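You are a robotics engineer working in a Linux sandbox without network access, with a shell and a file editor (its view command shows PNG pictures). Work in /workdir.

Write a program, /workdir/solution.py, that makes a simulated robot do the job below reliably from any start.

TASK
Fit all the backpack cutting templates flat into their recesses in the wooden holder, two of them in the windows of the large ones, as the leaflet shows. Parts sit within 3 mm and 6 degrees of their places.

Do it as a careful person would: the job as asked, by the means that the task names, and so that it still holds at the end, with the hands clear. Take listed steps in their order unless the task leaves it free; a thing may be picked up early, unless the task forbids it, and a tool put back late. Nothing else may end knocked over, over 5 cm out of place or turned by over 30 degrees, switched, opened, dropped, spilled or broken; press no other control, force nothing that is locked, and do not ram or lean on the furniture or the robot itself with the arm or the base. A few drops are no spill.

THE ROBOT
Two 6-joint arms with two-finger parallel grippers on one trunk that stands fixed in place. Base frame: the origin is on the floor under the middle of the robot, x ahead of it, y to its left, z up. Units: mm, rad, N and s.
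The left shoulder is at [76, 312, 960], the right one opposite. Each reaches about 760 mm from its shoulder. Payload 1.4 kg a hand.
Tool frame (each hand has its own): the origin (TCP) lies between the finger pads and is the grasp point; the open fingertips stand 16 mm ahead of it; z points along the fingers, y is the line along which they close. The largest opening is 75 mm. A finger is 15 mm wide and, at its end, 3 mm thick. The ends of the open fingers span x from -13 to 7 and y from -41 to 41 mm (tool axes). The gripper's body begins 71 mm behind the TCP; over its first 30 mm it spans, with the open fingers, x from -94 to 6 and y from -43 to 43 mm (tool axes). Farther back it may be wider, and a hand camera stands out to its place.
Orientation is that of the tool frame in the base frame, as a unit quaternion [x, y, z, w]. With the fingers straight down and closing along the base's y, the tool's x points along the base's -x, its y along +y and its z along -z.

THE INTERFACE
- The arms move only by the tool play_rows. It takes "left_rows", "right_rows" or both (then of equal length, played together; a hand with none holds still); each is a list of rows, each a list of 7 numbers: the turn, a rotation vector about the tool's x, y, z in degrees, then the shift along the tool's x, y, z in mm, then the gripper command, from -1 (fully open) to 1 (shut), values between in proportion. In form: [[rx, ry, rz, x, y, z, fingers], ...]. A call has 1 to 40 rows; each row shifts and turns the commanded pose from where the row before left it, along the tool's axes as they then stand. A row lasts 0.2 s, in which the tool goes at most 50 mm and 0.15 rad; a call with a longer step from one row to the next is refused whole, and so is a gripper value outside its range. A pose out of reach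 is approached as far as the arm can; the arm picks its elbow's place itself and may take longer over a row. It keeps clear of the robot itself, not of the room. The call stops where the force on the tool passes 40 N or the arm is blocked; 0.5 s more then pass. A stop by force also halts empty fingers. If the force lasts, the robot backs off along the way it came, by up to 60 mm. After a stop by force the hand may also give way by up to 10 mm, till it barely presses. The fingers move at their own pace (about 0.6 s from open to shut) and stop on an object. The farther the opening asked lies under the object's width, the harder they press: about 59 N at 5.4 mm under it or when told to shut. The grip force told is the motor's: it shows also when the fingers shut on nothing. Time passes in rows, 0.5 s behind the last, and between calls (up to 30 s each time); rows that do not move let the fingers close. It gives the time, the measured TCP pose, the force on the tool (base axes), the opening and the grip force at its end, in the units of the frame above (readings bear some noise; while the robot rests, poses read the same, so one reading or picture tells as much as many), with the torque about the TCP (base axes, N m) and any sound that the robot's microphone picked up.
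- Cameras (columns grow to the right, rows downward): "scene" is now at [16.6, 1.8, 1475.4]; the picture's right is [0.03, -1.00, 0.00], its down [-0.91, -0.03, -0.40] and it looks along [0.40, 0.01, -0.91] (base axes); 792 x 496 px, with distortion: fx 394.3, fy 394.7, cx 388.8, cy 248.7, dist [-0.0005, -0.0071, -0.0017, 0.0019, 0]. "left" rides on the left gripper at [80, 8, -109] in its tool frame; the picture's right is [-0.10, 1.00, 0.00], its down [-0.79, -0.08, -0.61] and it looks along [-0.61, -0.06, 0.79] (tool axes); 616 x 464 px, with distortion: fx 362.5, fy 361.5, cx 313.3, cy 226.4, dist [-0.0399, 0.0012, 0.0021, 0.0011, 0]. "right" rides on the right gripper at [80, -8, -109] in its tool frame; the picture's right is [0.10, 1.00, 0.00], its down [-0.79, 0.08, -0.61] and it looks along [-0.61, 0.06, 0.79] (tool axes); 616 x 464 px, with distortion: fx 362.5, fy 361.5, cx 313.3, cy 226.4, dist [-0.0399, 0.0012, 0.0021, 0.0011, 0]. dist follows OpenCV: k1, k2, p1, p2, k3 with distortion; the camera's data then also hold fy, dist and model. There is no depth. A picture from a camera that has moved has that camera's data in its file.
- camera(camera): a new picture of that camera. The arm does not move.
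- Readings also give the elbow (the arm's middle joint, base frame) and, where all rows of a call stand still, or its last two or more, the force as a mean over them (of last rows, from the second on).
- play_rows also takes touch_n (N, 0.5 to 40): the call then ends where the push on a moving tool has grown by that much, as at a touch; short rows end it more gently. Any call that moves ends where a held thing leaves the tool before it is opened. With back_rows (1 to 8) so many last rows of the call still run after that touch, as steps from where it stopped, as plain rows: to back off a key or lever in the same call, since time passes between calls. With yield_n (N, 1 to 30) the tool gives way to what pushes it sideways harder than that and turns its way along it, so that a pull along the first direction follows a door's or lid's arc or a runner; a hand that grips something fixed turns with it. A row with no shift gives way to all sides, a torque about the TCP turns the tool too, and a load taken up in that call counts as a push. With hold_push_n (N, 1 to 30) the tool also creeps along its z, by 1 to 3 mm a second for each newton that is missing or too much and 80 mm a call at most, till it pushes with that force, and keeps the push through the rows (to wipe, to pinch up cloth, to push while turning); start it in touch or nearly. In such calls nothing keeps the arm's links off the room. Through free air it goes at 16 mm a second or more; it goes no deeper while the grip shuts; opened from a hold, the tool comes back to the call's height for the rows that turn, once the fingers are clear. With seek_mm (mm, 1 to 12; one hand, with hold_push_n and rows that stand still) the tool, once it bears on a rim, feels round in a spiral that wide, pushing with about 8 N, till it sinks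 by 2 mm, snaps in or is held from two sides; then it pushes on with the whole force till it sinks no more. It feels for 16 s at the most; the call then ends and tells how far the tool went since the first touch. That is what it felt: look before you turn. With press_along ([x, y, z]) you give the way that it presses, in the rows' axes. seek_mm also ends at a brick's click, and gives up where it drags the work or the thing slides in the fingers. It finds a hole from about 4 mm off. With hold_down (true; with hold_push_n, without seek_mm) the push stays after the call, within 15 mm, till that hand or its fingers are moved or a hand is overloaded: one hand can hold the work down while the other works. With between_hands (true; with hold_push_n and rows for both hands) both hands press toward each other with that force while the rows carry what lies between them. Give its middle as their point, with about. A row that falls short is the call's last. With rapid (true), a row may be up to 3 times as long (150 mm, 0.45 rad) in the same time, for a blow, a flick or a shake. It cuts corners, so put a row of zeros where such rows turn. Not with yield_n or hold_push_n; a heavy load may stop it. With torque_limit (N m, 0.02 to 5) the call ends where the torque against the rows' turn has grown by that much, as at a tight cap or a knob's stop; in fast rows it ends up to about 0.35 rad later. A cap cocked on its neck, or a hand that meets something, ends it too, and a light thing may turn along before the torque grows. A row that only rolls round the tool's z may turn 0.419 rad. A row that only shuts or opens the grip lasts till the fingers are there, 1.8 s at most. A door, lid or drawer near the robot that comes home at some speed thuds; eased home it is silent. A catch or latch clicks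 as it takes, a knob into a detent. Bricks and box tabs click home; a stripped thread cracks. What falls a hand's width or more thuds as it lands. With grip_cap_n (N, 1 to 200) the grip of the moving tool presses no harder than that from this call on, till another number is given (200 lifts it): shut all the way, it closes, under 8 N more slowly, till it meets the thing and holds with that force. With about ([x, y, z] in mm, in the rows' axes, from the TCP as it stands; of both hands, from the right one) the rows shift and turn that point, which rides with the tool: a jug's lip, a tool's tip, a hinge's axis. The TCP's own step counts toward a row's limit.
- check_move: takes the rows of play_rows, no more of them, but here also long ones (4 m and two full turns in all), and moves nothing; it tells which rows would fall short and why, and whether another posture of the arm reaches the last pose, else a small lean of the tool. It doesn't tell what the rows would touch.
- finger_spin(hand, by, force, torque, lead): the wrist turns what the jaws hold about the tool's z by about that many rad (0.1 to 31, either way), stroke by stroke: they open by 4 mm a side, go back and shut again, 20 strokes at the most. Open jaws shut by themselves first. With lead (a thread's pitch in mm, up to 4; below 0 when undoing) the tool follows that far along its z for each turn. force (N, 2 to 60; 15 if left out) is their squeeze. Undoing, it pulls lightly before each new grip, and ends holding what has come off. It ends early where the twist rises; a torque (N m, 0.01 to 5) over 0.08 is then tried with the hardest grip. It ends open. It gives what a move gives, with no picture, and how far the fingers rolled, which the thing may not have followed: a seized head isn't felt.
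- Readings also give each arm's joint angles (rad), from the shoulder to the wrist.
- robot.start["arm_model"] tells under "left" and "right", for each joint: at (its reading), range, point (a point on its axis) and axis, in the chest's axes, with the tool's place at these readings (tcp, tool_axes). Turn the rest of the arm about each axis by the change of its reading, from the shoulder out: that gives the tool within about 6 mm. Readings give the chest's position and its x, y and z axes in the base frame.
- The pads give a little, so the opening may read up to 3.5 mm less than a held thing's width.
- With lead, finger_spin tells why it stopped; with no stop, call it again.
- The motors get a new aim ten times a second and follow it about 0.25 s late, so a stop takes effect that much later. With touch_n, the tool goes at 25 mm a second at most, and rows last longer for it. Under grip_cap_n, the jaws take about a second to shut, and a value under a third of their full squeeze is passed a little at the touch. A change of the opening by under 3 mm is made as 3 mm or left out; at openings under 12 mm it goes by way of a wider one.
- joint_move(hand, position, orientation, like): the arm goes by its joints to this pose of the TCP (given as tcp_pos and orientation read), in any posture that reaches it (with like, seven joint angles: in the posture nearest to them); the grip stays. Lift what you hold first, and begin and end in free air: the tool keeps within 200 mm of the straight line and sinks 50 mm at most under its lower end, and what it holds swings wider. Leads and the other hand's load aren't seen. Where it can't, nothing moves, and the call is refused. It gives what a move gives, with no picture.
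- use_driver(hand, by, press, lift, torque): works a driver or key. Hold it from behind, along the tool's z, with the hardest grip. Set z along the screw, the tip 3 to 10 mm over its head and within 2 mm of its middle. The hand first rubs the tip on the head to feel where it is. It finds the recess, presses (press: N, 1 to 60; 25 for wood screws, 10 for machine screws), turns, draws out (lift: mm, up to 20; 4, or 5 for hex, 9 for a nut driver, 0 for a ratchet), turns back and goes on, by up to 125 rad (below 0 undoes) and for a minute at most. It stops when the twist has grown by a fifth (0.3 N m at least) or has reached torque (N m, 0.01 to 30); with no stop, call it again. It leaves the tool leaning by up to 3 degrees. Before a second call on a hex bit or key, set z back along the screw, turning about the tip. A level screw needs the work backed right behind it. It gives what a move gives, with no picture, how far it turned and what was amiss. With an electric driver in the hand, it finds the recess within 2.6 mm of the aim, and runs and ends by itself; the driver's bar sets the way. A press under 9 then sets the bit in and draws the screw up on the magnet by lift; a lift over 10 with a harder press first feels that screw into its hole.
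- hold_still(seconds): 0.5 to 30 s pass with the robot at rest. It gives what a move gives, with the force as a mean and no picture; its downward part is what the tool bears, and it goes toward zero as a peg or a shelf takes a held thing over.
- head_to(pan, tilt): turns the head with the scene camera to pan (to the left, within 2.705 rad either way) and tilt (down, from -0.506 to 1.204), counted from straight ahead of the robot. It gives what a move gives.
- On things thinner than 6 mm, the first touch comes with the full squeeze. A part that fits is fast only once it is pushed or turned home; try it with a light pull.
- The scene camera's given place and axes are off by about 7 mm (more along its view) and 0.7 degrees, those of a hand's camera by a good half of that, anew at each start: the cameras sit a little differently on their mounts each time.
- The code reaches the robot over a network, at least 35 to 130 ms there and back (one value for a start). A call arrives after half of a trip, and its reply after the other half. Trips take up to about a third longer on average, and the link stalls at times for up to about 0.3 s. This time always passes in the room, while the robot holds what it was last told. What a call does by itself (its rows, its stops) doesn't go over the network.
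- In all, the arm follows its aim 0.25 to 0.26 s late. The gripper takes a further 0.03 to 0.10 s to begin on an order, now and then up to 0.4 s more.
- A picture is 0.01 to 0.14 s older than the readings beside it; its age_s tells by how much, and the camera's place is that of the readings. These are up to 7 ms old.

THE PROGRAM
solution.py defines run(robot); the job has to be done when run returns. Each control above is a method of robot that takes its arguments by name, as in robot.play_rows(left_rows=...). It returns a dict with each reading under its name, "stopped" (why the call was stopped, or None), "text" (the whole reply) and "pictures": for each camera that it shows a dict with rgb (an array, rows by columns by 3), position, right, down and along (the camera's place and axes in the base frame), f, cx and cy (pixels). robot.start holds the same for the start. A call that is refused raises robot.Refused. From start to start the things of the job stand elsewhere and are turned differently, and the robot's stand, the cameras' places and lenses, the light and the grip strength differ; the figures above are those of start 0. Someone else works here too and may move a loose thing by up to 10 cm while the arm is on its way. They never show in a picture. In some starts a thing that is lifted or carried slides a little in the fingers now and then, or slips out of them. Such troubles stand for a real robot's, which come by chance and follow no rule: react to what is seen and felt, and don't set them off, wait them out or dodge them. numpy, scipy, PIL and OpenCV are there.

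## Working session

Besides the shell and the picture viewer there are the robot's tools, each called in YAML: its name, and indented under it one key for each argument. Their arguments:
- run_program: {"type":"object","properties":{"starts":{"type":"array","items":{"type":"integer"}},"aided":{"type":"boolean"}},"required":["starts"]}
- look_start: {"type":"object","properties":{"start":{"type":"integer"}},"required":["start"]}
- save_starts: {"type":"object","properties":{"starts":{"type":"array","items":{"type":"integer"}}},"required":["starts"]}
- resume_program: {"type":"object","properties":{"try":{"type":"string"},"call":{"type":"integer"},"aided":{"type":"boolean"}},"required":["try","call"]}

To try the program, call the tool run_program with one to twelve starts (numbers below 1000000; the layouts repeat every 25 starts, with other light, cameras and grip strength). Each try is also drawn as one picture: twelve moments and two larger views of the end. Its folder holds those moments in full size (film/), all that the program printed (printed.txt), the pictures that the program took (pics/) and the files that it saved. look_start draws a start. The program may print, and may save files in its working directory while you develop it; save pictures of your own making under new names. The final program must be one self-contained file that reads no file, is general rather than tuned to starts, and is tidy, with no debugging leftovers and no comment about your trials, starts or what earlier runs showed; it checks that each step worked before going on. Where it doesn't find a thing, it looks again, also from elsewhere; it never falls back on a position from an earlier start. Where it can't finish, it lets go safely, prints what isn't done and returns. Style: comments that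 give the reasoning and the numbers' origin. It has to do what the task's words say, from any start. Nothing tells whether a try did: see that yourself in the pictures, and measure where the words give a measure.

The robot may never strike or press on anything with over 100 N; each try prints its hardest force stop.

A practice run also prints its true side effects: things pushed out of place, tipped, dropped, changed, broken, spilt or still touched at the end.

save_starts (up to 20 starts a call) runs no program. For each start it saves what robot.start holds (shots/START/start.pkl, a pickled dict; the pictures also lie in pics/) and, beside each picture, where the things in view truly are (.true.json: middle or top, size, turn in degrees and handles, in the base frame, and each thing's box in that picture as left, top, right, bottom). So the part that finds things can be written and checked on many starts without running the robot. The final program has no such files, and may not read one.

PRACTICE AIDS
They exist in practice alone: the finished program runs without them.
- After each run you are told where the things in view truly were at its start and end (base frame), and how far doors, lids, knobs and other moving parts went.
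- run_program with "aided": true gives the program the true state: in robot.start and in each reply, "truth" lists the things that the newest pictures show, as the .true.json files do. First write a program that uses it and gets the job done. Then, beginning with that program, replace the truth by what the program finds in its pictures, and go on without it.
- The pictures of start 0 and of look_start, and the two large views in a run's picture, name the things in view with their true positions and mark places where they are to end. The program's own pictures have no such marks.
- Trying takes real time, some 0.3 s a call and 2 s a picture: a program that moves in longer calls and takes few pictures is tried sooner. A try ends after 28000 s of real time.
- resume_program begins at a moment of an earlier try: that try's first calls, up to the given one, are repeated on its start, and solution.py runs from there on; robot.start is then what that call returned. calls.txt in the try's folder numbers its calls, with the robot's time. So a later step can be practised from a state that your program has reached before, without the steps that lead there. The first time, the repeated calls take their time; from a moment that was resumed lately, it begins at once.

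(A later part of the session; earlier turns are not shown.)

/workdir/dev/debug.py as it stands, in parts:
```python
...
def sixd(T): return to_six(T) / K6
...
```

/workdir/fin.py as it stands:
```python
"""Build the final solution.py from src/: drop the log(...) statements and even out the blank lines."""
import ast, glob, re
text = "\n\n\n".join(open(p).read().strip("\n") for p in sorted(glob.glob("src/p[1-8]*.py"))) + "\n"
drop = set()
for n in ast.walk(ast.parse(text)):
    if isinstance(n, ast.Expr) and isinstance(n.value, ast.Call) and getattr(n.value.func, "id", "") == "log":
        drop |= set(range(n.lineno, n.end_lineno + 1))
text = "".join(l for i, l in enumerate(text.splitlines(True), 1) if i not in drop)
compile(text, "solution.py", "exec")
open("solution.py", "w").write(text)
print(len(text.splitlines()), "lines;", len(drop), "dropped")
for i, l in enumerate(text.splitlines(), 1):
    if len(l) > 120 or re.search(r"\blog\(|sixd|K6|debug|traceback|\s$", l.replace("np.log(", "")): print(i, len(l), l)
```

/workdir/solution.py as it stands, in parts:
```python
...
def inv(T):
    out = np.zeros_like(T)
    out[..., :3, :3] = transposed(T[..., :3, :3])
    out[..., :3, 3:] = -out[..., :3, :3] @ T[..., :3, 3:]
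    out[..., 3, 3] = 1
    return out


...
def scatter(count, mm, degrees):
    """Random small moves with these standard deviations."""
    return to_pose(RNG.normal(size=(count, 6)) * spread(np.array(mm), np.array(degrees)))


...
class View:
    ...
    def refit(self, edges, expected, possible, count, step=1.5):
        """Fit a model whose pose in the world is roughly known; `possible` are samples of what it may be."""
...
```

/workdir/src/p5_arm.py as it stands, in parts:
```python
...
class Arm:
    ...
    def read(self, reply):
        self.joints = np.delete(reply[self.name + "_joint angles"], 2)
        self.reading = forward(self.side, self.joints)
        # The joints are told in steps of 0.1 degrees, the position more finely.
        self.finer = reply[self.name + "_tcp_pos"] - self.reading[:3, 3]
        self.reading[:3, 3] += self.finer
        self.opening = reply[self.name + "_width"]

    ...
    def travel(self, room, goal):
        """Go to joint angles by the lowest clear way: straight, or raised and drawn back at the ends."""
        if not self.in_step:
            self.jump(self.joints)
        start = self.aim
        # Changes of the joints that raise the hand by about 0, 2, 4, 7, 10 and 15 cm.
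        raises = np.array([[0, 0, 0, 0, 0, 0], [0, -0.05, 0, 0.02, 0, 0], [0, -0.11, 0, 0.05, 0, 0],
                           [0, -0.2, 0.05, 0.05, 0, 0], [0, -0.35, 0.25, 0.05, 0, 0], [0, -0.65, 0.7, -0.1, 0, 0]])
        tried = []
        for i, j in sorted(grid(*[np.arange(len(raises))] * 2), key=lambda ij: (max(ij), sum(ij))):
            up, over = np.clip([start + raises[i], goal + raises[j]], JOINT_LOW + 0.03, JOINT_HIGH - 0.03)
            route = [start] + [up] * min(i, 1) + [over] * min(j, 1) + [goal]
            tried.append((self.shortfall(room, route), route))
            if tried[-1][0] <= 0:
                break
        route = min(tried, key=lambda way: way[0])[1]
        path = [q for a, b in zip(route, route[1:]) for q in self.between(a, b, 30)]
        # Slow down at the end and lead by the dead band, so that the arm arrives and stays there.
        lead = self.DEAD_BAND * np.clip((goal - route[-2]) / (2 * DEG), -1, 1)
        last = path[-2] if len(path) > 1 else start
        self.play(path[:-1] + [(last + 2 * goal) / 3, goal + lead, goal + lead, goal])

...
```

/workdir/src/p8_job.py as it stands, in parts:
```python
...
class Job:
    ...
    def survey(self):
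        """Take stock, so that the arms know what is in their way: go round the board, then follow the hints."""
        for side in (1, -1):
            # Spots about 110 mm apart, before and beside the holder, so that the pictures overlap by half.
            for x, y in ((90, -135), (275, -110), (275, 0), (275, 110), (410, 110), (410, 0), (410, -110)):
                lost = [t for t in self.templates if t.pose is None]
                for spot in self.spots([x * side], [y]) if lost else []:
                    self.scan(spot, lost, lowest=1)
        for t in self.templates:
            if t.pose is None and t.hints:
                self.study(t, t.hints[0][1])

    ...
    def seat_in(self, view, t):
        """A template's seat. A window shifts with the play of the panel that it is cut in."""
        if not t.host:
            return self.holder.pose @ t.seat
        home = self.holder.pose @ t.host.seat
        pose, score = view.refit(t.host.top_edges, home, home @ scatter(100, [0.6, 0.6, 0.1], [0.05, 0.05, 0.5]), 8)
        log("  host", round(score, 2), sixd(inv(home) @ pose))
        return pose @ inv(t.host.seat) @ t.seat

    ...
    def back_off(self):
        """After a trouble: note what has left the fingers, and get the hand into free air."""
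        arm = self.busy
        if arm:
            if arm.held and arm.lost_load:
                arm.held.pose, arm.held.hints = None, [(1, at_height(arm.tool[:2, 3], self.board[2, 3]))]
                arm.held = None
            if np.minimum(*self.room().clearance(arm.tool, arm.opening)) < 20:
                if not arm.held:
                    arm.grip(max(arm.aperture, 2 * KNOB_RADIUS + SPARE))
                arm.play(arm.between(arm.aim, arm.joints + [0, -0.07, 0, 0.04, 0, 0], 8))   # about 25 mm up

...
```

```bash
cd /workdir; python - <<'E'
def edit(path, *pairs):
    s = open(path).read()
    for a, b in pairs:
        assert s.count(a) == 1, (path, a, s.count(a))
        s = s.replace(a, b)
    open(path, 'w').write(s)
edit('src/p5_arm.py', ("# Changes of the joints that raise the hand by about 0, 2, 4, 7, 10 and 15 cm.", "# Changes of the joints that raise the hand by 0 to 9 cm; the last two also draw it back, by 5 and 12 cm."))
edit('src/p8_job.py', ("# about 25 mm up", "# about 30 mm up"),
(", so that the pictures overlap by half.", ", so that the pictures overlap."),
('''        pose, score = view.refit(t.host.top_edges, home, home @ scatter(100, [0.6, 0.6, 0.1], [0.05, 0.05, 0.5]), 8)
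        log("  host", round(score, 2), sixd(inv(home) @ pose))
''','''        pose = view.refit(t.host.top_edges, home, home @ scatter(100, [0.6, 0.6, 0.1], [0.05, 0.05, 0.5]), 8)[0]
        log("  host", sixd(inv(home) @ pose))
'''))
E
python fin.py; cp solution.py final_025.py; sed -n '1310,1830p' solution.py | head -330
```

```text
1821 lines; 24 dropped
                    best = cost, None, (release, rest)
        return best[1:] if np.isfinite(best[0]) else (None, (self.t.pose, self.t.pose))   # else back where it was


# --------------------------------------------------------------------------------------- the job

GRIP_FORCE = 25     # holds a knob firmly, yet lets a plate right itself when it is pressed home
HOLDER_SEEN = 0.45  # the share of the holder's edges that must be met; chance meets about a quarter


def apart(t, a, b):
    """The farthest that a point of the template lies from its twin in another pose."""
    return norm(carry(a, t.points) - carry(b, t.points)).max()


def nearest_twin(t, pose, to):
    """Of the poses that look alike, because the outline is symmetric, the one nearest to another."""
    return min((pose @ rot(2, 2 * np.pi * k / t.turns) for k in range(t.turns)), key=lambda T: apart(t, T, to))


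class Job:
    """What is known of the work place, and the steps of the job."""

    def __init__(self, robot):
        self.robot = robot
        self.templates = make_templates()
        self.holder = Holder(self.templates)
        self.arms = [Arm(robot, "left", 1), Arm(robot, "right", -1)]
        self.board = self.leaflet = None
        self.busy = None   # the arm that is not parked

    def room(self, without=None):
        loose = [t for t in self.templates if t is not without and not any(arm.held is t for arm in self.arms)]
        return Room(self.holder, self.board, self.leaflet, loose)

    def arm_for(self, spot):
        return self.arms[int(spot[1] < 0)]

    @property
    def loaded(self):
        """The arm that holds a template, if one does."""
        return next((arm for arm in self.arms if arm.held), None)

    def use(self, arm):
        """Only one arm is over the table at a time; None parks both."""
        if self.loaded:
            raise Trouble("a template is still in the hand")
        if self.busy and self.busy is not arm:
            self.busy.travel(self.room(), self.busy.parking)
        self.busy = arm

    # ---- the holder, which is the reference for everything else

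    def move_holder(self, pose):
        """Note a new pose of the holder; what is seated goes with it."""
        for t in self.templates:
            if t.seated:
                t.pose = pose @ inv(self.holder.pose) @ t.pose
        self.holder.pose = pose

    def overview(self):
        """Find the holder with the scene camera, looking ahead and if need be to either side."""
        if self.loaded:   # a load gets out of the view too, but stays over the board
            self.hover(self.loaded, self.board[:3, 3] + [0, 330 * self.loaded.side, 0], distance=100)
        else:
            self.use(None)
        # Anywhere that both arms can work on a table, and turned any way.
        x, y, z, turn = grid(np.arange(320, 720, 18.0), np.arange(-320, 321, 18.0), (745, 785, 825),
                             np.arange(0, 360, 12) * DEG).T
        for pan, tilt in ((0, 1.0), (0.3, 0.85), (-0.3, 0.85)):
            self.robot.head_to(pan=pan, tilt=tilt)
            view = View(self.robot.camera(camera="scene")["pictures"]["scene"], thinnest=1)
            guesses = search_holder(view, self.holder, inv(view.pose) @ shift(x, y, z) @ rot(2, turn),
                                    to_six(scatter(1000, [15, 15, 25], [0, 0, 8])))
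            prior = firm(spread([20, 20, 15], [0.7, 0.7, 10]))   # it lies level, to within the camera's error
            T, score = view.best_fit(guesses[:6], self.holder.edges, prior, step=3)
            if score > HOLDER_SEEN:
                break
        else:
            raise Trouble("the holder is not in sight")
        self.move_holder(level(view.pose @ T))
        if self.board is None:
            view.pose = self.holder.pose @ inv(T)
            view.hide(carry(T, at_height(self.holder.outline.sample(10)[0], 0)), 4)
            self.find_surroundings(view)

    def find_surroundings(self, view):
        """Find the board that the holder lies on, and the leaflet that stands behind the board."""
        under = self.holder.pose @ shift(0, 0, -HOLDER_HEIGHT)
        possible = under @ scatter(600, [50, 30, 0.5], [0.1, 0.1, 6])
        board = level(view.refit(sheet_edges(BOARD_SIZE), under, possible, 600)[0])
        upright = shift(0, 0, -BOARD_HEIGHT) @ rot(0, np.pi / 2 - LEAFLET_LEAN) @ shift(0, LEAFLET_SIZE[1] / 2, 0)
        foot = board @ shift(0, BOARD_SIZE[1] / 2 + 25, 0)
        possible = foot @ scatter(600, [80, 15, 1], [0.5, 0.1, 2]) @ upright
        leaflet = view.refit(sheet_edges(LEAFLET_SIZE), foot @ upright, possible, 600)[0]
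        self.board, self.leaflet = board, level(leaflet @ inv(upright))

    def fit_holder(self, arm, view, doubt):
        """The holder's pose in a hand's picture, or None. `doubt` are random moves that it may have made."""
        expected = self.holder.pose
        possible = view.pose @ inv(arm.possible_cameras(len(doubt))) @ expected @ doubt
        pose, score = view.refit(self.holder.edges, expected, possible, 100, step=3)
        if score < HOLDER_SEEN + 0.1:   # a doubtful fit: search all that is possible, by its light and dark too
            errors = to_six(inv(expected) @ possible)
            guesses = inv(view.pose) @ possible
            guesses = np.r_[search_holder(view, self.holder, guesses, errors), guesses[-400:]]
            T, wider = view.best_fit(guesses, self.holder.edges, np.linalg.inv(np.cov(errors.T)),
                                     inv(view.pose) @ expected, step=3)
            pose, score = max((pose, score), (view.pose @ T, wider), key=lambda found: found[1])
        return pose if score > HOLDER_SEEN else None

    def register(self, arm, view):
        """Correct a picture's place by the holder in it; if the holder has been moved, follow it."""
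        unmasked = view.free.copy()
        for t in self.templates:
            if t.seated:
                view.hide(carry(inv(view.pose) @ t.pose, t.knob_points))
        pose = self.fit_holder(arm, view, scatter(4000, [3, 3, 1], [0.1, 0.1, 0.7]))
        view.free = unmasked
        if pose is None:
            self.overview()
            raise Trouble("the holder was not seen where it had been, and was sought anew")
        # A calibrated arm errs by less than 7 mm and 2 degrees, so a larger miss is the holder's own.
        if norm((pose - self.holder.pose)[:2, 3]) > 7 or abs(heading(inv(pose) @ self.holder.pose)) > 2 * DEG:
            self.move_holder(shift(*pose[:2, 3], self.holder.pose[2, 3]) @ rot(2, heading(pose)))
        view.pose = self.holder.pose @ inv(pose) @ view.pose

    def calibrate(self, arm):
        """Look at the holder from postures as unlike as possible, beginning high above it."""
        nominal, mounts = arm.mount, []
        arm.forget()
        # Each posture: mm beside the holder's middle, swing, tilt, distance. Five good pictures are enough.
        postures = [(60, 0, 15, 190), (110, -70, 10, 150), (90, 70, 10, 150), (0, 0, 45, 150), (150, 0, -5, 130),
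                    (120, -30, 20, 190), (60, 30, 30, 190)]
        for along, swing, tilt, distance in postures:
            spot = self.holder.pose[:3, 3] + [-10, arm.side * along, 0]
            view = self.look_at(spot, swing, tilt, distance, arm)
            mount, score = find_mount(View(view.picture), nominal, arm.opening)
            if score > 0.4:
                mounts.append(to_six(inv(nominal) @ mount))
                arm.mount = nominal @ to_pose(np.median(mounts, 0))
            pose = self.fit_holder(arm, view, scatter(6000, 0.5, 0.1))
            if pose is not None:
                arm.learn(self.holder.pose @ inv(pose) @ view.pose)
            if len(arm.sightings) >= 5:
                break
        if len(arm.sightings) < 3:
            raise Trouble(f"the {arm.name} hand's camera does not find the holder")

    # ---- looking for templates

    def hover(self, arm, spot, swing=0, tilt=0, distance=140):
        """Point the fingers at a spot from a distance, swung and tilted by about so many degrees."""
        room = self.room()
        yaw, pitch, extra = grid(np.arange(-90, 91, 10) * DEG, np.arange(-15, 66, 5) * DEG, (0, 50, 100, 200)).T
        azimuth = np.arctan2(*(spot - shoulder(arm.side))[1::-1])
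        tools = shift(spot) @ rot(2, azimuth + yaw) @ rot(1, -pitch) @ DOWN @ shift(10, 0, -distance - extra)
        joints, margin = arm.joints_for(tools)
        cost = np.abs(yaw / DEG - swing) + 2 * np.abs(pitch / DEG - tilt) + extra
        # The hand stays 40 mm over all that is known, since a template not yet found may stand there.
        cost[(margin < 0.08) | (np.minimum(*room.clearance(tools, WIDE_OPEN)) < 40)] = np.inf
        if not np.isfinite(cost.min()):
            raise Trouble("a place is out of the cameras' reach")
        arm.travel(room, joints[cost.argmin()])

    def look_at(self, spot, swing=0, tilt=0, distance=140, arm=None):
        """A picture of a spot, taken with an empty, open hand."""
        arm = arm or self.arm_for(spot)
        self.use(arm)
        arm.aperture = WIDE_OPEN
        self.hover(arm, spot, swing, tilt, distance)
        return arm.hide_hand(arm.look())

    def study(self, t, spot):
        """Look at a spot from several sides, till two pictures agree on how the template lies there."""
        t.hints = [hint for hint in t.hints if norm(hint[1] - spot) > 30]
        finders, poses = [], []
        # For each picture: its side, the agreement that is enough, and the least that is worth going on.
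        for swing, tilt, enough, least in ((0, 0, 1, -1), (60, 20, LIKELY + 0.1, 0.12), (-60, 20, LIKELY, 0.12),
                                           (0, 35, LIKELY - 0.02, 1)):
            finders.append(Finder(self.look_at(spot, swing, tilt, 115), self.room(t), spot))
            pose, merit = finders[-1].search(t, 70)
            if merit > SURE and lean(pose) < 3 * DEG:
                t.pose = pose
                return
            if merit > FAINT:
                poses.append(pose)
            if len(finders) > 1:
                if not poses:
                    return
                checks = [sorted((f.check(t, pose) for f in finders), key=lambda fit: -fit[1]) for pose in poses]
                (first, best), (second, agreement) = max(checks, key=lambda fits: fits[0][1] + 2 * fits[1][1])[:2]
                if agreement > enough:
                    t.pose = first @ to_pose(to_six(inv(first) @ second) / 2)
                    return
                if agreement < least and best < LIKELY + 0.05:
                    return

    def spots(self, columns, rows):
        """Places on the ground, given in the board's frame."""
        room = self.room()
        spots = carry(self.board, at_height(grid(columns, rows), 0))
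        return [at_height(spot[:2], room.height(spot)) for spot in spots if room.may_lie(spot)]

    def scan(self, spot, templates, lowest=0):
        """Seek templates in one picture of a spot. What isn't beyond doubt is noted as a hint."""
        finder = Finder(self.look_at(spot), self.room(), spot)
        for t in templates:
            pose, merit = finder.search(t, 160, lowest)
            if merit > SURE and lean(pose) < 3 * DEG:
                t.pose = pose
            elif merit > FAINT:
                t.hints = sorted(t.hints + [(merit, t.place(pose))], key=lambda hint: -hint[0])

    def survey(self):
        """Take stock, so that the arms know what is in their way: go round the board, then follow the hints."""
        for side in (1, -1):
            # Spots about 110 mm apart, before and beside the holder, so that the pictures overlap.
            for x, y in ((90, -135), (275, -110), (275, 0), (275, 110), (410, 110), (410, 0), (410, -110)):
                lost = [t for t in self.templates if t.pose is None]
                for spot in self.spots([x * side], [y]) if lost else []:
                    self.scan(spot, lost, lowest=1)
        for t in self.templates:
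            if t.pose is None and t.hints:
                self.study(t, t.hints[0][1])

    def find(self, t):
        """Follow the best hints; when only weak ones are left, go over the table first, nearest places first."""
        centre = t.hints[0][1] if t.hints else self.holder.pose[:3, 3]
        sweep = sorted(self.spots(np.arange(-490, 491, 140), (-130, -20, 90, 200)), key=lambda s: norm(s - centre))
        studied = []
        while t.pose is None:
            least = min(FAINT + 0.05 * len(studied), LIKELY + 0.1) if sweep else FAINT
            fresh = [spot for merit, spot in t.hints if merit > least and all(norm(spot - old) > 30 for old in studied)]
            if fresh and len(studied) < 12:
                studied.append(fresh[0])
                self.study(t, fresh[0])
            elif sweep:
                self.scan(sweep.pop(0), [t])
            else:
                raise Missing("it is nowhere to be seen")

    def lose(self, t, spot, why):
        """Give up the template's pose, so that it is sought again, first at this spot."""
        t.pose, t.seated, t.hints = None, False, [(1, spot)]
        raise Trouble(why)

    # ---- taking a template

    def look_again(self, arm, t):
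        """From just over the template, see whether it still lies as thought."""
        spot = t.place(t.pose)
        finder = Finder(arm.hide_hand(arm.look()), self.room(t), spot)
        pose, merit = finder.check(t, t.pose)
        other, better = finder.search(t, 150) if merit < SURE + 0.1 else (None, 0)
        if better > max(merit + 0.1, FAINT):
            if better < SURE and apart(t, nearest_twin(t, other, pose), pose) > 10:
                self.lose(t, t.place(other), "it lies otherwise than thought")
            pose = nearest_twin(t, other, pose)
        elif merit < FAINT:
            self.lose(t, spot, "it is no longer there")
        t.pose = pose

    def see_load(self, arm, view, sunk=False):
        """Measure how the held template sits in the fingers, and mask it in the picture. Gives the fit's score."""
        t, tool = arm.held, view.pose @ inv(arm.mount)
        edges = t.top_edges if sunk else t.edges
        if arm.lost_load:
            raise Trouble("it slipped out of the fingers")
        pads, fits = shift(0, 0, 9), []
        # The pads fix three ways of moving; in the others it may have slid a little, or five times as far.
        for size, guesses in ((1, 16), (5, 200)):
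            slid = pads @ scatter(200, [1.2 * size, 0.5, 1.2 * size], [0.5, 1.2 * size, 0.5]) @ inv(pads)
            spun = scatter(200, 0, [0, 0, 2.5 * size])
            fits.append(view.refit(edges, tool @ arm.in_hand, tool @ slid @ arm.in_hand @ spun, guesses))
        pose, score = fits[int(fits[1][1] > fits[0][1] + 0.08)]   # the freer fit must be clearly better
        arm.in_hand = inv(tool) @ pose
        view.hide(carry(inv(arm.mount) @ arm.in_hand, t.points))
        return score

    def pick(self, t):
        """Go to the template, check that it still lies there, and take it."""
        plan = Planner(self.arms, self.room(t), t, self.holder.pose @ t.seat).pick()
        if not plan:
            self.lose(t, t.place(t.pose), "no grasp reaches it")
        arm, grasp, width = plan
        self.use(arm)
        planned, arm.aperture = t.pose, width + SPARE + 8
        t.failures.append(planned @ grasp)   # it counts as failed till it has worked
        arm.travel(self.room(), arm.joints_for(planned @ grasp @ shift(0, 0, -APPROACH))[0])
        self.look_again(arm, t)
        if apart(t, planned, t.pose) < 14:   # beyond the arms' errors it has been moved, and needs a new plan
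            self.take(arm, t, grasp, width)
        t.failures.pop()

    def take(self, arm, t, grasp, width):
        """Close the fingers on the template and lift it; the opening and a picture tell that it is held."""
        arm.aperture = width + SPARE
        arm.glide(t.pose @ grasp @ shift(0, 0, -APPROACH / 2))
        arm.settle(t.pose @ grasp, 2)
        # Closing centres the thing and squares it to the pads; the rest of the miss stays.
        miss = to_six(inv(arm.tool) @ t.pose @ grasp)
        arm.grip(0, grip_cap_n=GRIP_FORCE)
        if arm.opening > width + 1:   # the gripper is sometimes late
            arm.play([arm.aim] * 4)
        if abs(arm.opening - width + 0.5) > 3.5:   # the pads give by about 0.5 mm at this force
            self.let_go(arm, width)
            raise Trouble("the fingers missed it")
        arm.held, arm.width, arm.in_hand = t, width, to_pose(miss * [1, 0, 1, 0, 1, 0]) @ inv(grasp)
        taken = arm.tool
        aside = self.room().way_out(t)
        if aside.any():
            arm.glide(shift(aside + [0, 0, 2]) @ taken)
        arm.glide(shift(aside + [0, 0, LIFT]) @ taken)
        caught = (arm.tool - taken)[2, 3] < LIFT / 2
        if caught or self.see_load(arm, arm.hide_hand(arm.look())) < 0.25:
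            arm.glide(shift(aside) @ taken)
            self.let_go(arm, width)
            self.lose(t, taken[:3, 3], "it is caught" if caught else "it does not sit in the fingers as planned")

    def let_go(self, arm, width):
        """Ease off, open, and draw the fingers back along their length."""
        arm.play(arm.between(arm.aim, arm.joints, 8))
        arm.held = None
        arm.grip(max(width, arm.opening) + SPARE)
        if arm.opening < arm.aperture - SPARE / 2:
            arm.play([arm.aim] * 4)
        arm.glide(arm.tool @ shift(0, 0, -APPROACH))

    # ---- putting it down
```

run_program:
  starts: [100,101,102,103,104,105,106,107,108,109,110,111]
  aided: false

```text
start 100: the program ran to its end; ended at 1021 s after 405 calls; force stops 0; side effects: none; picture: runs/025_start100/film.png
truly, at the start (base frame, mm): back panel template middle [514.0, 192.0, 780.0], turned 90.0 degrees; front panel template middle [514.0, -272.0, 780.0], turned -96.0 degrees; left gusset template middle [519.0, -358.0, 780.0], turned 90.0 degrees; right gusset template middle [495.0, 307.0, 780.0], turned 70.0 degrees; left strap template middle [588.0, 375.0, 762.0], turned 83.0 degrees; right strap template middle [515.0, -418.0, 780.0], turned 90.0 degrees; bag floor template middle [366.0, 303.0, 780.0], turned 28.0 degrees; side pocket template middle [342.0, -225.0, 770.0], turned 90.0 degrees; handle template middle [398.0, 211.0, 780.0], turned 96.0 degrees; front pocket template middle [367.0, -354.0, 780.0], turned 155.0 degrees; lash patch template middle [416.0, -430.0, 780.0], turned 170.0 degrees
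truly, at the end (base frame, mm): back panel template middle [508.0, 8.0, 792.0], turned -89.0 degrees; front panel template middle [508.0, -88.0, 792.0], turned -90.0 degrees; left gusset template middle [508.0, 74.0, 792.0], turned -90.0 degrees; right gusset template middle [507.0, -155.0, 792.0], turned -90.0 degrees; left strap template middle [507.0, 114.0, 792.0], turned -89.0 degrees; right strap template middle [506.0, -194.0, 792.0], turned -90.0 degrees; bag floor template middle [424.0, -41.0, 792.0], turned -90.0 degrees; side pocket template middle [425.0, 65.0, 792.0], turned -90.0 degrees; handle template middle [424.0, -150.0, 792.0], turned 90.0 degrees; front pocket template middle [489.0, -89.0, 792.0], turned -89.0 degrees; lash patch template middle [530.0, 9.0, 792.0], turned -180.0 degrees
left strap: it is no longer there
side pocket: the left arm was stopped: out of reach
side pocket: the right arm was stopped: out of reach
All templates are in place.

start 101: the program ran to its end; ended at 1076 s after 438 calls; force stops 0; side effects: none; picture: runs/025_start101/film.png
truly, at the start (base frame, mm): back panel template middle [464.0, 292.0, 780.0], turned 90.0 degrees; front panel template middle [464.0, -172.0, 780.0], turned -96.0 degrees; left gusset template middle [469.0, -258.0, 780.0], turned 90.0 degrees; right gusset template middle [467.0, 378.0, 780.0], turned -85.0 degrees; left strap template middle [353.0, 490.0, 762.0], turned 67.0 degrees; right strap template middle [476.0, -347.0, 778.0], turned -164.0 degrees; bag floor template middle [350.0, 395.0, 780.0], turned 90.0 degrees; side pocket template middle [283.0, -67.0, 769.0], turned -172.0 degrees; handle template middle [356.0, 305.0, 780.0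], turned -10.0 degrees; front pocket template middle [350.0, -240.0, 780.0], turned 180.0 degrees; lash patch template middle [377.0, -314.0, 780.0], turned -25.0 degrees; template holder middle [432.0, 60.0, 777.0], turned -90.0 degrees; grey project board middle [418.0, 60.0, 759.0], turned -90.0 degrees; leaflet middle [631.0, 25.0, 883.0], turned -90.0 degrees
truly, at the end (base frame, mm): back panel template middle [458.0, 108.0, 792.0], turned -90.0 degrees; front panel template middle [458.0, 12.0, 792.0], turned -90.0 degrees; left gusset template middle [458.0, 174.0, 792.0], turned -90.0 degrees; right gusset template middle [457.0, -55.0, 792.0], turned -90.0 degrees; left strap template middle [458.0, 214.0, 792.0], turned -90.0 degrees; right strap template middle [456.0, -94.0, 792.0], turned -90.0 degrees; bag floor template middle [374.0, 60.0, 792.0], turned -90.0 degrees; side pocket template middle [375.0, 165.0, 792.0], turned -90.0 degrees; handle template middle [374.0, -50.0, 792.0], turned 90.0 degrees; front pocket template middle [438.0, 11.0, 792.0], turned -90.0 degrees; lash patch template middle [479.0, 107.0, 792.0], turned 89.0 degrees
handle: it lies otherwise than thought
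handle: the left arm was stopped: out of reach
side pocket: the left arm was stopped: out of reach
side pocket: the left arm was stopped: out of reach
side pocket: the left arm was stopped: out of reach
All templates are in place.

start 102: the program ran to its end; ended at 1104 s after 463 calls; force stops 0; side effects: none; picture: runs/025_start102/film.png
truly, at the start (base frame, mm): back panel template middle [564.0, 292.0, 780.0], turned 90.0 degrees; front panel template middle [564.0, -172.0, 780.0], turned -96.0 degrees; left gusset template middle [569.0, -258.0, 780.0], turned 90.0 degrees; right gusset template middle [588.0, 380.0, 780.0], turned 98.0 degrees; right strap template middle [526.0, -355.0, 775.0], turned 33.0 degrees; bag floor template middle [416.0, 405.0, 780.0], turned 161.0 degrees; side pocket template middle [450.0, -165.0, 780.0], turned 0.0 degrees; handle template middle [456.0, 305.0, 780.0], turned -10.0 degrees; front pocket template middle [450.0, -240.0, 780.0], turned -180.0 degrees; lash patch template middle [452.0, -312.0, 780.0], turned -60.0 degrees; template holder middle [532.0, 60.0, 777.0], turned -90.0 degrees; grey project board middle [518.0, 60.0, 759.0], turned -90.0 degrees
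truly, at the end (base frame, mm): back panel template middle [558.0, 109.0, 792.0], turned -90.0 degrees; front panel template middle [558.0, 12.0, 792.0], turned -90.0 degrees; left gusset template middle [558.0, 175.0, 792.0], turned -89.0 degrees; right gusset template middle [556.0, -55.0, 792.0], turned -90.0 degrees; left strap template middle [557.0, 214.0, 792.0], turned -89.0 degrees; right strap template middle [556.0, -94.0, 792.0], turned -90.0 degrees; bag floor template middle [474.0, 60.0, 792.0], turned -90.0 degrees; side pocket template middle [475.0, 165.0, 792.0], turned -90.0 degrees; handle template middle [474.0, -50.0, 792.0], turned 90.0 degrees; front pocket template middle [538.0, 11.0, 792.0], turned -89.0 degrees; lash patch template middle [578.0, 109.0, 792.0], turned -180.0 degrees
All templates are in place.

start 103: the program ran to its end; ended at 1026 s after 436 calls; force stops 0; side effects: none; picture: runs/025_start103/film.png
truly, at the start (base frame, mm): back panel template middle [564.0, 92.0, 780.0], turned 90.0 degrees; front panel template middle [564.0, -372.0, 780.0], turned -96.0 degrees; left gusset template middle [569.0, -458.0, 780.0], turned 90.0 degrees; right gusset template middle [567.0, 178.0, 780.0], turned -85.0 degrees; left strap template middle [623.0, 292.0, 762.0], turned 39.0 degrees; right strap template middle [522.0, -537.0, 780.0], turned -24.0 degrees; bag floor template middle [450.0, 195.0, 780.0], turned 90.0 degrees; side pocket template middle [390.0, -378.0, 769.0], turned -90.0 degrees; handle template middle [437.0, 115.0, 780.0], turned 31.0 degrees; front pocket template middle [463.0, -441.0, 780.0], turned 101.0 degrees; lash patch template middle [440.0, -525.0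, 780.0], turned 64.0 degrees; template holder middle [532.0, -140.0, 777.0], turned -90.0 degrees; grey project board middle [518.0, -140.0, 759.0], turned -90.0 degrees; leaflet middle [731.0, -175.0, 883.0], turned -90.0 degrees
truly, at the end (base frame, mm): back panel template middle [558.0, -93.0, 792.0], turned -90.0 degrees; front panel template middle [558.0, -188.0, 792.0], turned -89.0 degrees; left gusset template middle [558.0, -26.0, 792.0], turned -90.0 degrees; right gusset template middle [557.0, -255.0, 792.0], turned -90.0 degrees; left strap template middle [557.0, 14.0, 792.0], turned -89.0 degrees; right strap template middle [556.0, -294.0, 792.0], turned -90.0 degrees; bag floor template middle [474.0, -140.0, 792.0], turned -90.0 degrees; side pocket template middle [475.0, -35.0, 792.0], turned -90.0 degrees; handle template middle [474.0, -250.0, 792.0], turned -90.0 degrees; front pocket template middle [539.0, -189.0, 792.0], turned -89.0 degrees; lash patch template middle [579.0, -92.0, 792.0], turned 90.0 degrees
All templates are in place.

start 104: the program ran to its end; ended at 1274 s after 509 calls; force stops 0; side effects: none; picture: runs/025_start104/film.png
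truly, at the start (base frame, mm): back panel template middle [564.0, 142.0, 780.0], turned 90.0 degrees; front panel template middle [564.0, -322.0, 780.0], turned -96.0 degrees; left gusset template middle [569.0, -408.0, 780.0], turned 90.0 degrees; right gusset template middle [637.0, 243.0, 777.0], turned 49.0 degrees; left strap template middle [549.0, 371.0, 762.0], turned 44.0 degrees; right strap template middle [557.0, -502.0, 776.0], turned 29.0 degrees; bag floor template middle [455.0, 228.0, 780.0], turned -115.0 degrees; side pocket template middle [390.0, -198.0, 769.0], turned -90.0 degrees; handle template middle [456.0, 155.0, 780.0], turned -10.0 degrees; front pocket template middle [433.0, -310.0, 780.0], turned -64.0 degrees; lash patch template middle [432.0, -519.0, 760.0], turned -159.0 degrees
truly, at the end (base frame, mm): back panel template middle [559.0, -43.0, 792.0], turned -90.0 degrees; front panel template middle [559.0, -138.0, 792.0], turned -90.0 degrees; left gusset template middle [558.0, 25.0, 792.0], turned -89.0 degrees; right gusset template middle [558.0, -205.0, 792.0], turned -90.0 degrees; left strap template middle [558.0, 64.0, 792.0], turned -89.0 degrees; right strap template middle [557.0, -244.0, 792.0], turned -90.0 degrees; bag floor template middle [474.0, -90.0, 792.0], turned -89.0 degrees; side pocket template middle [475.0, 15.0, 792.0], turned -90.0 degrees; handle template middle [475.0, -200.0, 792.0], turned 91.0 degrees; front pocket template middle [541.0, -139.0, 792.0], turned -90.0 degrees; lash patch template middle [580.0, -43.0, 792.0], turned -90.0 degrees
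front pocket: it lies otherwise than thought
All templates are in place.

start 105: the program ran to its end; ended at 1035 s after 440 calls; force stops 0; side effects: none; picture: runs/025_start105/film.png
truly, at the start (base frame, mm): back panel template middle [514.0, 192.0, 780.0], turned 90.0 degrees; front panel template middle [514.0, -272.0, 780.0], turned -96.0 degrees; left gusset template middle [519.0, -358.0, 780.0], turned 90.0 degrees; right gusset template middle [517.0, 278.0, 780.0], turned -85.0 degrees; left strap template middle [618.0, 327.0, 762.0], turned 33.0 degrees; right strap template middle [551.0, -470.0, 756.0], turned -58.0 degrees; bag floor template middle [400.0, 295.0, 780.0], turned 90.0 degrees; side pocket template middle [367.0, -264.0, 780.0], turned 170.0 degrees; handle template middle [411.0, 180.0, 780.0], turned -146.0 degrees; front pocket template middle [361.0, -342.0, 780.0], turned -15.0 degrees; lash patch template middle [402.0, -412.0, 780.0], turned -60.0 degrees
truly, at the end (base frame, mm): back panel template middle [508.0, 8.0, 792.0], turned -90.0 degrees; front panel template middle [508.0, -88.0, 792.0], turned -90.0 degrees; left gusset template middle [508.0, 74.0, 792.0], turned -90.0 degrees; right gusset template middle [506.0, -155.0, 792.0], turned -90.0 degrees; left strap template middle [508.0, 114.0, 792.0], turned -89.0 degrees; right strap template middle [506.0, -194.0, 792.0], turned -90.0 degrees; bag floor template middle [424.0, -40.0, 792.0], turned -90.0 degrees; side pocket template middle [425.0, 65.0, 792.0], turned -90.0 degrees; handle template middle [424.0, -150.0, 792.0], turned 90.0 degrees; front pocket template middle [488.0, -89.0, 792.0], turned -89.0 degrees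; lash patch template middle [530.0, 8.0, 792.0], turned 1.0 degrees
handle: the left arm was stopped: stopped in row 8 (left hand): the held thing left the tool; the commanded pose is now the measured one
All templates are in place.

start 106: the program ran to its end; ended at 1080 s after 443 calls; force stops 0; side effects: none; picture: runs/025_start106/film.png
truly, at the start (base frame, mm): back panel template middle [514.0, 92.0, 780.0], turned 90.0 degrees; front panel template middle [514.0, -372.0, 780.0], turned -96.0 degrees; left gusset template middle [519.0, -458.0, 780.0], turned 90.0 degrees; right gusset template middle [517.0, 178.0, 780.0], turned -85.0 degrees; left strap template middle [570.0, 240.0, 780.0], turned -107.0 degrees; right strap template middle [537.0, -549.0, 777.0], turned 165.0 degrees; bag floor template middle [365.0, 199.0, 780.0], turned -147.0 degrees; side pocket template middle [377.0, -367.0, 780.0], turned 145.0 degrees; handle template middle [406.0, 105.0, 780.0], turned -10.0 degrees; front pocket template middle [400.0, -440.0, 780.0], turned 180.0 degrees; lash patch template middle [426.0, -576.0, 760.0], turned 175.0 degrees; template holder middle [482.0, -140.0, 777.0], turned -90.0 degrees; grey project board middle [468.0, -140.0, 759.0], turned -90.0 degrees; leaflet middle [681.0, -175.0, 883.0], turned -90.0 degrees
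truly, at the end (base frame, mm): back panel template middle [508.0, -92.0, 792.0], turned -90.0 degrees; front panel template middle [508.0, -188.0, 792.0], turned -90.0 degrees; left gusset template middle [508.0, -25.0, 792.0], turned -90.0 degrees; right gusset template middle [506.0, -255.0, 792.0], turned -90.0 degrees; left strap template middle [507.0, 14.0, 792.0], turned -89.0 degrees; right strap template middle [506.0, -294.0, 792.0], turned -90.0 degrees; bag floor template middle [424.0, -141.0, 792.0], turned -90.0 degrees; side pocket template middle [425.0, -35.0, 792.0], turned -90.0 degrees; handle template middle [424.0, -249.0, 792.0], turned 89.0 degrees; front pocket template middle [488.0, -188.0, 792.0], turned -89.0 degrees; lash patch template middle [528.0, -92.0, 792.0], turned 0.0 degrees
All templates are in place.

start 107: the program ran to its end; ended at 1047 s after 411 calls; force stops 0; side effects: none; picture: runs/025_start107/film.png
truly, at the start (base frame, mm): back panel template middle [464.0, 142.0, 780.0], turned 90.0 degrees; front panel template middle [464.0, -322.0, 780.0], turned -96.0 degrees; left gusset template middle [469.0, -408.0, 780.0], turned 90.0 degrees; right gusset template middle [467.0, 228.0, 780.0], turned -85.0 degrees; left strap template middle [441.0, 383.0, 762.0], turned -159.0 degrees; right strap template middle [478.0, -501.0, 777.0], turned -147.0 degrees; bag floor template middle [350.0, 245.0, 780.0], turned 90.0 degrees; side pocket template middle [318.0, -309.0, 780.0], turned -45.0 degrees; handle template middle [356.0, 155.0, 780.0], turned -10.0 degrees; front pocket template middle [363.0, -393.0, 780.0], turned -46.0 degrees; lash patch template middle [345.0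, -482.0, 780.0], turned 157.0 degrees; template holder middle [432.0, -90.0, 777.0], turned -90.0 degrees; grey project board middle [418.0, -90.0, 759.0], turned -90.0 degrees; leaflet middle [631.0, -125.0, 883.0], turned -90.0 degrees
truly, at the end (base frame, mm): back panel template middle [459.0, -42.0, 792.0], turned -90.0 degrees; front panel template middle [458.0, -138.0, 792.0], turned -90.0 degrees; left gusset template middle [458.0, 24.0, 792.0], turned -90.0 degrees; right gusset template middle [457.0, -204.0, 792.0], turned -90.0 degrees; left strap template middle [457.0, 64.0, 792.0], turned -89.0 degrees; right strap template middle [457.0, -244.0, 792.0], turned -90.0 degrees; bag floor template middle [374.0, -90.0, 792.0], turned -90.0 degrees; side pocket template middle [375.0, 15.0, 792.0], turned -90.0 degrees; handle template middle [374.0, -200.0, 792.0], turned -90.0 degrees; front pocket template middle [439.0, -138.0, 792.0], turned -90.0 degrees; lash patch template middle [480.0, -42.0, 792.0], turned -180.0 degrees
right strap: it does not lie flat in its recess
All templates are in place.

start 108: the program ran to its end; ended at 2020 s after 685 calls; force stops 0; side effects: none; picture: runs/025_start108/film.png
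truly, at the start (base frame, mm): back panel template middle [514.0, 142.0, 780.0], turned 90.0 degrees; front panel template middle [514.0, -322.0, 780.0], turned -96.0 degrees; left gusset template middle [519.0, -408.0, 780.0], turned 90.0 degrees; right gusset template middle [517.0, 228.0, 780.0], turned -85.0 degrees; left strap template middle [546.0, 370.0, 762.0], turned -136.0 degrees; right strap template middle [515.0, -468.0, 780.0], turned 90.0 degrees; bag floor template middle [400.0, 245.0, 780.0], turned 90.0 degrees; side pocket template middle [400.0, -315.0, 780.0], turned 0.0 degrees; handle template middle [339.0, 92.0, 759.0], turned -91.0 degrees; front pocket template middle [400.0, -390.0, 780.0], turned 180.0 degrees; lash patch template middle [359.0, -480.0, 780.0], turned -13.0 degrees
truly, at the end (base frame, mm): back panel template middle [507.0, -42.0, 792.0], turned -90.0 degrees; front panel template middle [508.0, -138.0, 792.0], turned -89.0 degrees; left gusset template middle [508.0, 25.0, 792.0], turned -90.0 degrees; right gusset template middle [507.0, -205.0, 792.0], turned -90.0 degrees; left strap template middle [507.0, 64.0, 792.0], turned -89.0 degrees; right strap template middle [507.0, -244.0, 792.0], turned -90.0 degrees; bag floor template middle [424.0, -90.0, 792.0], turned -90.0 degrees; side pocket template middle [425.0, 15.0, 792.0], turned -90.0 degrees; handle template middle [424.0, -200.0, 792.0], turned -90.0 degrees; front pocket template middle [489.0, -138.0, 792.0], turned -89.0 degrees; lash patch template middle [528.0, -42.0, 792.0], turned 0.0 degrees
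handle: the right arm was stopped: out of reach
handle: the right arm was stopped: out of reach
handle: no grasp reaches it
handle: no grasp reaches it
handle: no grasp reaches it
handle: no grasp reaches it
handle: no grasp reaches it
handle: no grasp reaches it
handle: it is no longer there
handle: the right arm was stopped: out of reach
handle: the right arm was stopped: out of reach
handle: the right arm was stopped: out of reach
side pocket: it is no longer there
All templates are in place.

start 109: the program ran to its end; ended at 1539 s after 637 calls; force stops 0; side effects: none; picture: runs/025_start109/film.png
truly, at the start (base frame, mm): back panel template middle [614.0, 142.0, 780.0], turned 90.0 degrees; front panel template middle [614.0, -322.0, 780.0], turned -96.0 degrees; left gusset template middle [460.0, -407.0, 780.0], turned -3.0 degrees; right gusset template middle [617.0, 228.0, 780.0], turned -85.0 degrees; left strap template middle [487.0, 349.0, 771.0], turned 161.0 degrees; right strap template middle [630.0, -481.0, 780.0], turned 24.0 degrees; bag floor template middle [500.0, 245.0, 780.0], turned 90.0 degrees; side pocket template middle [446.0, -199.0, 773.0], turned -61.0 degrees; handle template middle [435.0, 149.0, 765.0], turned 109.0 degrees; front pocket template middle [524.0, -360.0, 780.0], turned -85.0 degrees; lash patch template middle [442.0, -478.0, 767.0], turned -57.0 degrees
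truly, at the end (base frame, mm): back panel template middle [609.0, -42.0, 792.0], turned -90.0 degrees; front panel template middle [608.0, -138.0, 792.0], turned -90.0 degrees; left gusset template middle [608.0, 25.0, 792.0], turned -90.0 degrees; right gusset template middle [607.0, -205.0, 792.0], turned -90.0 degrees; left strap template middle [608.0, 64.0, 792.0], turned -89.0 degrees; right strap template middle [606.0, -244.0, 792.0], turned -90.0 degrees; bag floor template middle [525.0, -91.0, 792.0], turned -90.0 degrees; side pocket template middle [525.0, 14.0, 792.0], turned -90.0 degrees; handle template middle [524.0, -201.0, 792.0], turned 90.0 degrees; front pocket template middle [589.0, -138.0, 792.0], turned -88.0 degrees; lash patch template middle [630.0, -41.0, 792.0], turned 90.0 degrees
left strap: it does not lie flat in its recess
left gusset: it does not lie flat in its recess
left gusset: it does not lie flat in its recess
left gusset: it does not lie flat in its recess
All templates are in place.

start 110: the program ran to its end; ended at 1004 s after 405 calls; force stops 0; side effects: none; picture: runs/025_start110/film.png
truly, at the start (base frame, mm): back panel template middle [464.0, 142.0, 780.0], turned 90.0 degrees; front panel template middle [464.0, -322.0, 780.0], turned -96.0 degrees; left gusset template middle [469.0, -408.0, 780.0], turned 90.0 degrees; right gusset template middle [482.0, 229.0, 780.0], turned -104.0 degrees; left strap template middle [400.0, 348.0, 762.0], turned 49.0 degrees; right strap template middle [465.0, -468.0, 780.0], turned 90.0 degrees; bag floor template middle [350.0, 245.0, 780.0], turned 90.0 degrees; side pocket template middle [342.0, -325.0, 780.0], turned 54.0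 degrees; handle template middle [356.0, 136.0, 780.0], turned 134.0 degrees; front pocket template middle [350.0, -390.0, 780.0], turned 180.0 degrees; lash patch template middle [324.0, -526.0, 760.0], turned 19.0 degrees
truly, at the end (base frame, mm): back panel template middle [458.0, -42.0, 792.0], turned -90.0 degrees; front panel template middle [458.0, -138.0, 792.0], turned -90.0 degrees; left gusset template middle [458.0, 24.0, 792.0], turned -90.0 degrees; right gusset template middle [457.0, -205.0, 792.0], turned -90.0 degrees; left strap template middle [457.0, 64.0, 792.0], turned -90.0 degrees; right strap template middle [456.0, -244.0, 792.0], turned -90.0 degrees; bag floor template middle [375.0, -91.0, 792.0], turned -90.0 degrees; side pocket template middle [375.0, 15.0, 792.0], turned -90.0 degrees; handle template middle [374.0, -200.0, 792.0], turned -90.0 degrees; front pocket template middle [439.0, -138.0, 792.0], turned -89.0 degrees; lash patch template middle [479.0, -42.0, 792.0], turned -180.0 degrees
All templates are in place.

start 111: the program ran to its end; ended at 1028 s after 412 calls; force stops 0; side effects: none; picture: runs/025_start111/film.png
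truly, at the start (base frame, mm): back panel template middle [514.0, 142.0, 780.0], turned 90.0 degrees; front panel template middle [514.0, -322.0, 780.0], turned -96.0 degrees; left gusset template middle [519.0, -408.0, 780.0], turned 90.0 degrees; right gusset template middle [517.0, 228.0, 780.0], turned -85.0 degrees; left strap template middle [485.0, 359.0, 762.0], turned 167.0 degrees; right strap template middle [543.0, -453.0, 780.0], turned 94.0 degrees; bag floor template middle [362.0, 238.0, 780.0], turned -38.0 degrees; side pocket template middle [421.0, -333.0, 780.0], turned -166.0 degrees; handle template middle [393.0, 143.0, 780.0], turned -109.0 degrees; front pocket template middle [400.0, -390.0, 780.0], turned 180.0 degrees; lash patch template middle [363.0, -527.0, 760.0], turned -112.0 degrees
truly, at the end (base frame, mm): back panel template middle [508.0, -42.0, 792.0], turned -90.0 degrees; front panel template middle [508.0, -137.0, 792.0], turned -90.0 degrees; left gusset template middle [507.0, 24.0, 792.0], turned -90.0 degrees; right gusset template middle [507.0, -204.0, 792.0], turned -90.0 degrees; left strap template middle [507.0, 64.0, 792.0], turned -89.0 degrees; right strap template middle [506.0, -244.0, 792.0], turned -90.0 degrees; bag floor template middle [424.0, -90.0, 792.0], turned -90.0 degrees; side pocket template middle [425.0, 15.0, 792.0], turned -90.0 degrees; handle template middle [424.0, -199.0, 792.0], turned -90.0 degrees; front pocket template middle [489.0, -137.0, 792.0], turned -89.0 degrees; lash patch template middle [528.0, -41.0, 792.0], turned -180.0 degrees
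All templates are in place.
```

View /workdir/runs/025_start108/film.png

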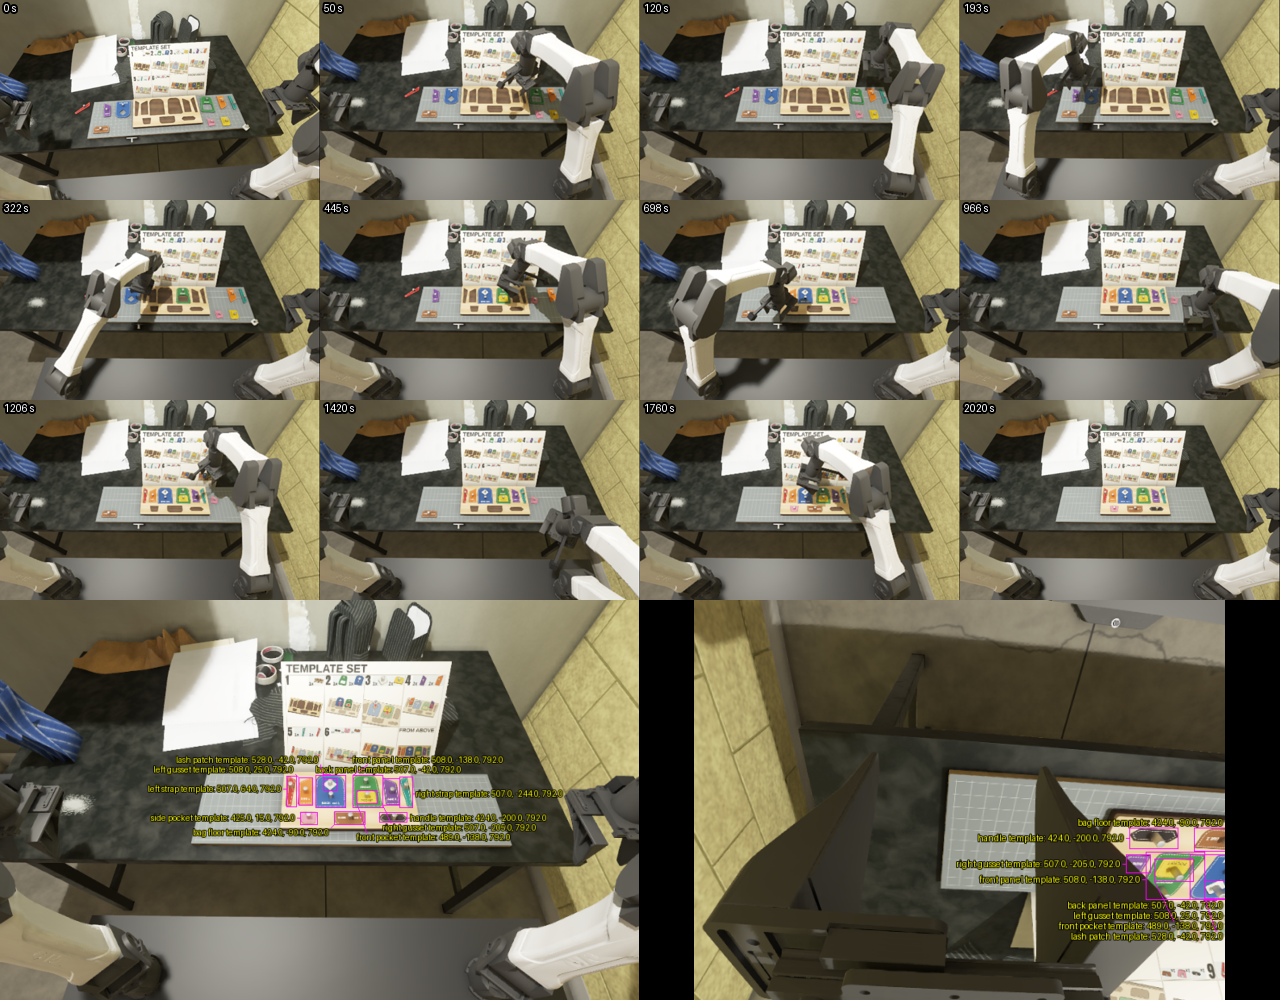

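View /workdir/runs/025_start109/film.png

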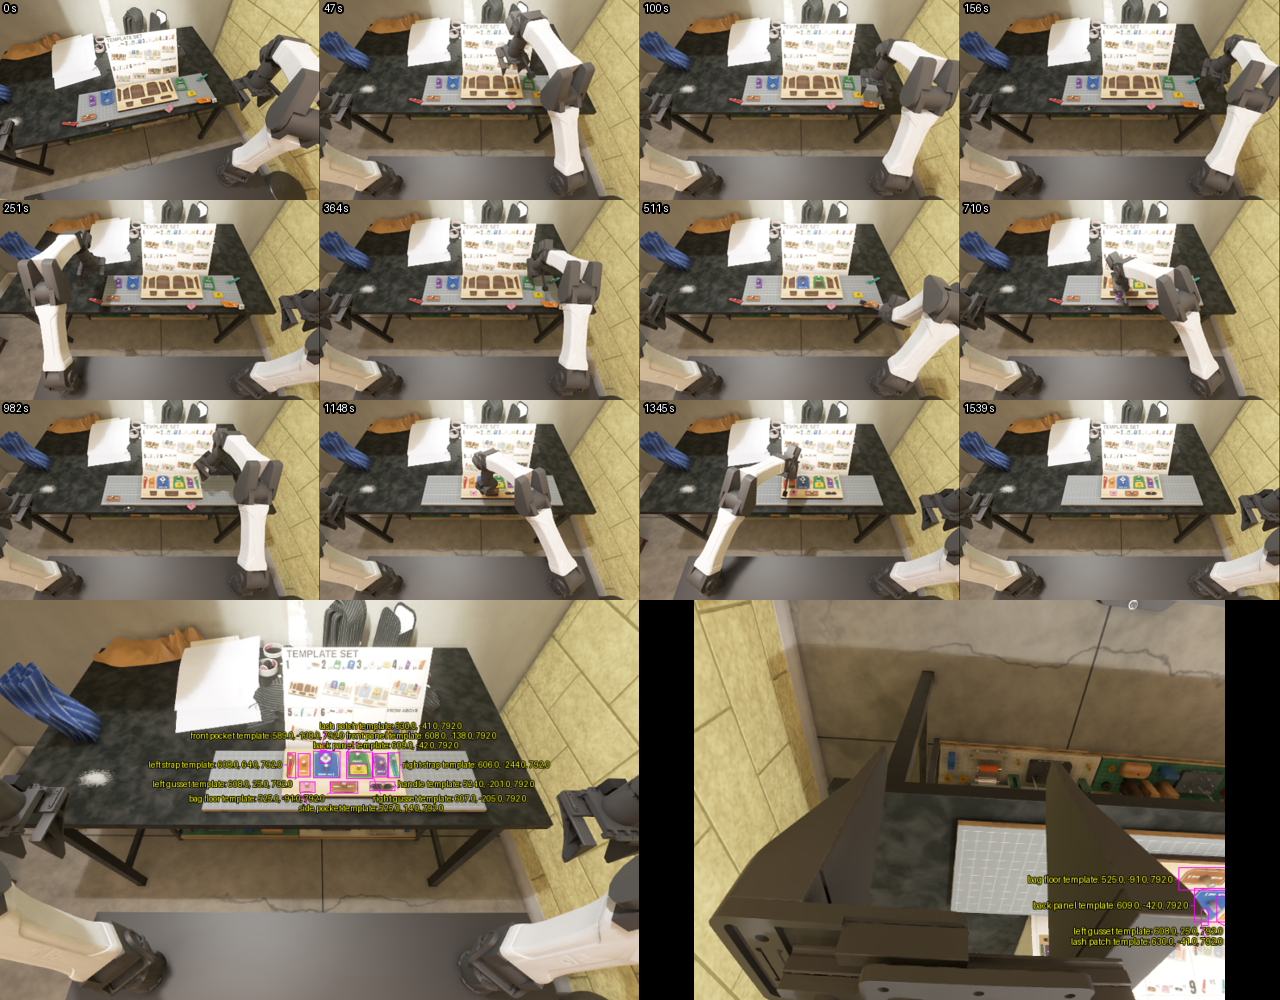

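```bash
cd /workdir; ls runs/025_start108 runs/025_start108/pics | head -20; ls runs/025_start108/pics | wc -l; grep -n "joint_move" runs/025_start108/calls.txt; ls dev
```

```text
runs/025_start108:
calls.txt
film
film.png
pics
printed.txt
solution.py

runs/025_start108/pics:
000_left.json
000_left.png
000_right.json
000_right.png
000_scene.json
000_scene.png
004_scene.json
004_scene.png
007_left.json
007_left.png
009_left.json
538
1:1 1.1 s joint_move
2:2 1.9 s joint_move
296:296 815.0 s joint_move
346:346 987.3 s joint_move
454:454 1420.8 s joint_move
490:490 1562.9 s joint_move
492:492 1568.6 s joint_move
arms.pkl
c1.py
crop.py
data.py
debug.py
dump.py
e2.py
e3.py
f.py
g.py
hb.py
j1.py
j2.py
j3.py
j4.py
k.py
k1.py
k2.py
k3.py
k4.py
k5.py
kin0.py
lib.py
m1.py
m2.py
m3.py
m4.py
m5.py
mont.py
q3.py
q4.py
q5.py
quiet.py
rl.py
s.py
t1.py
t10.py
t11.py
t12.py
t13.py
t14.py
t15.py
t2.py
t3.py
t4.py
t5.py
t6.py
t7.py
t8.py
t9.py
u1.py
u2.py
u3.py
u4.py
u5.py
u6.py
u7.py
w1.py
w10.py
w11.py
w2.py
w3.py
w4.py
w5.py
w6.py
w7.py
w8.py
w9.py
x1.py
x2.py
x3.py
x4.py
xb.py
y1.py
y2.py
y3.py
y4.py
y5.py
```

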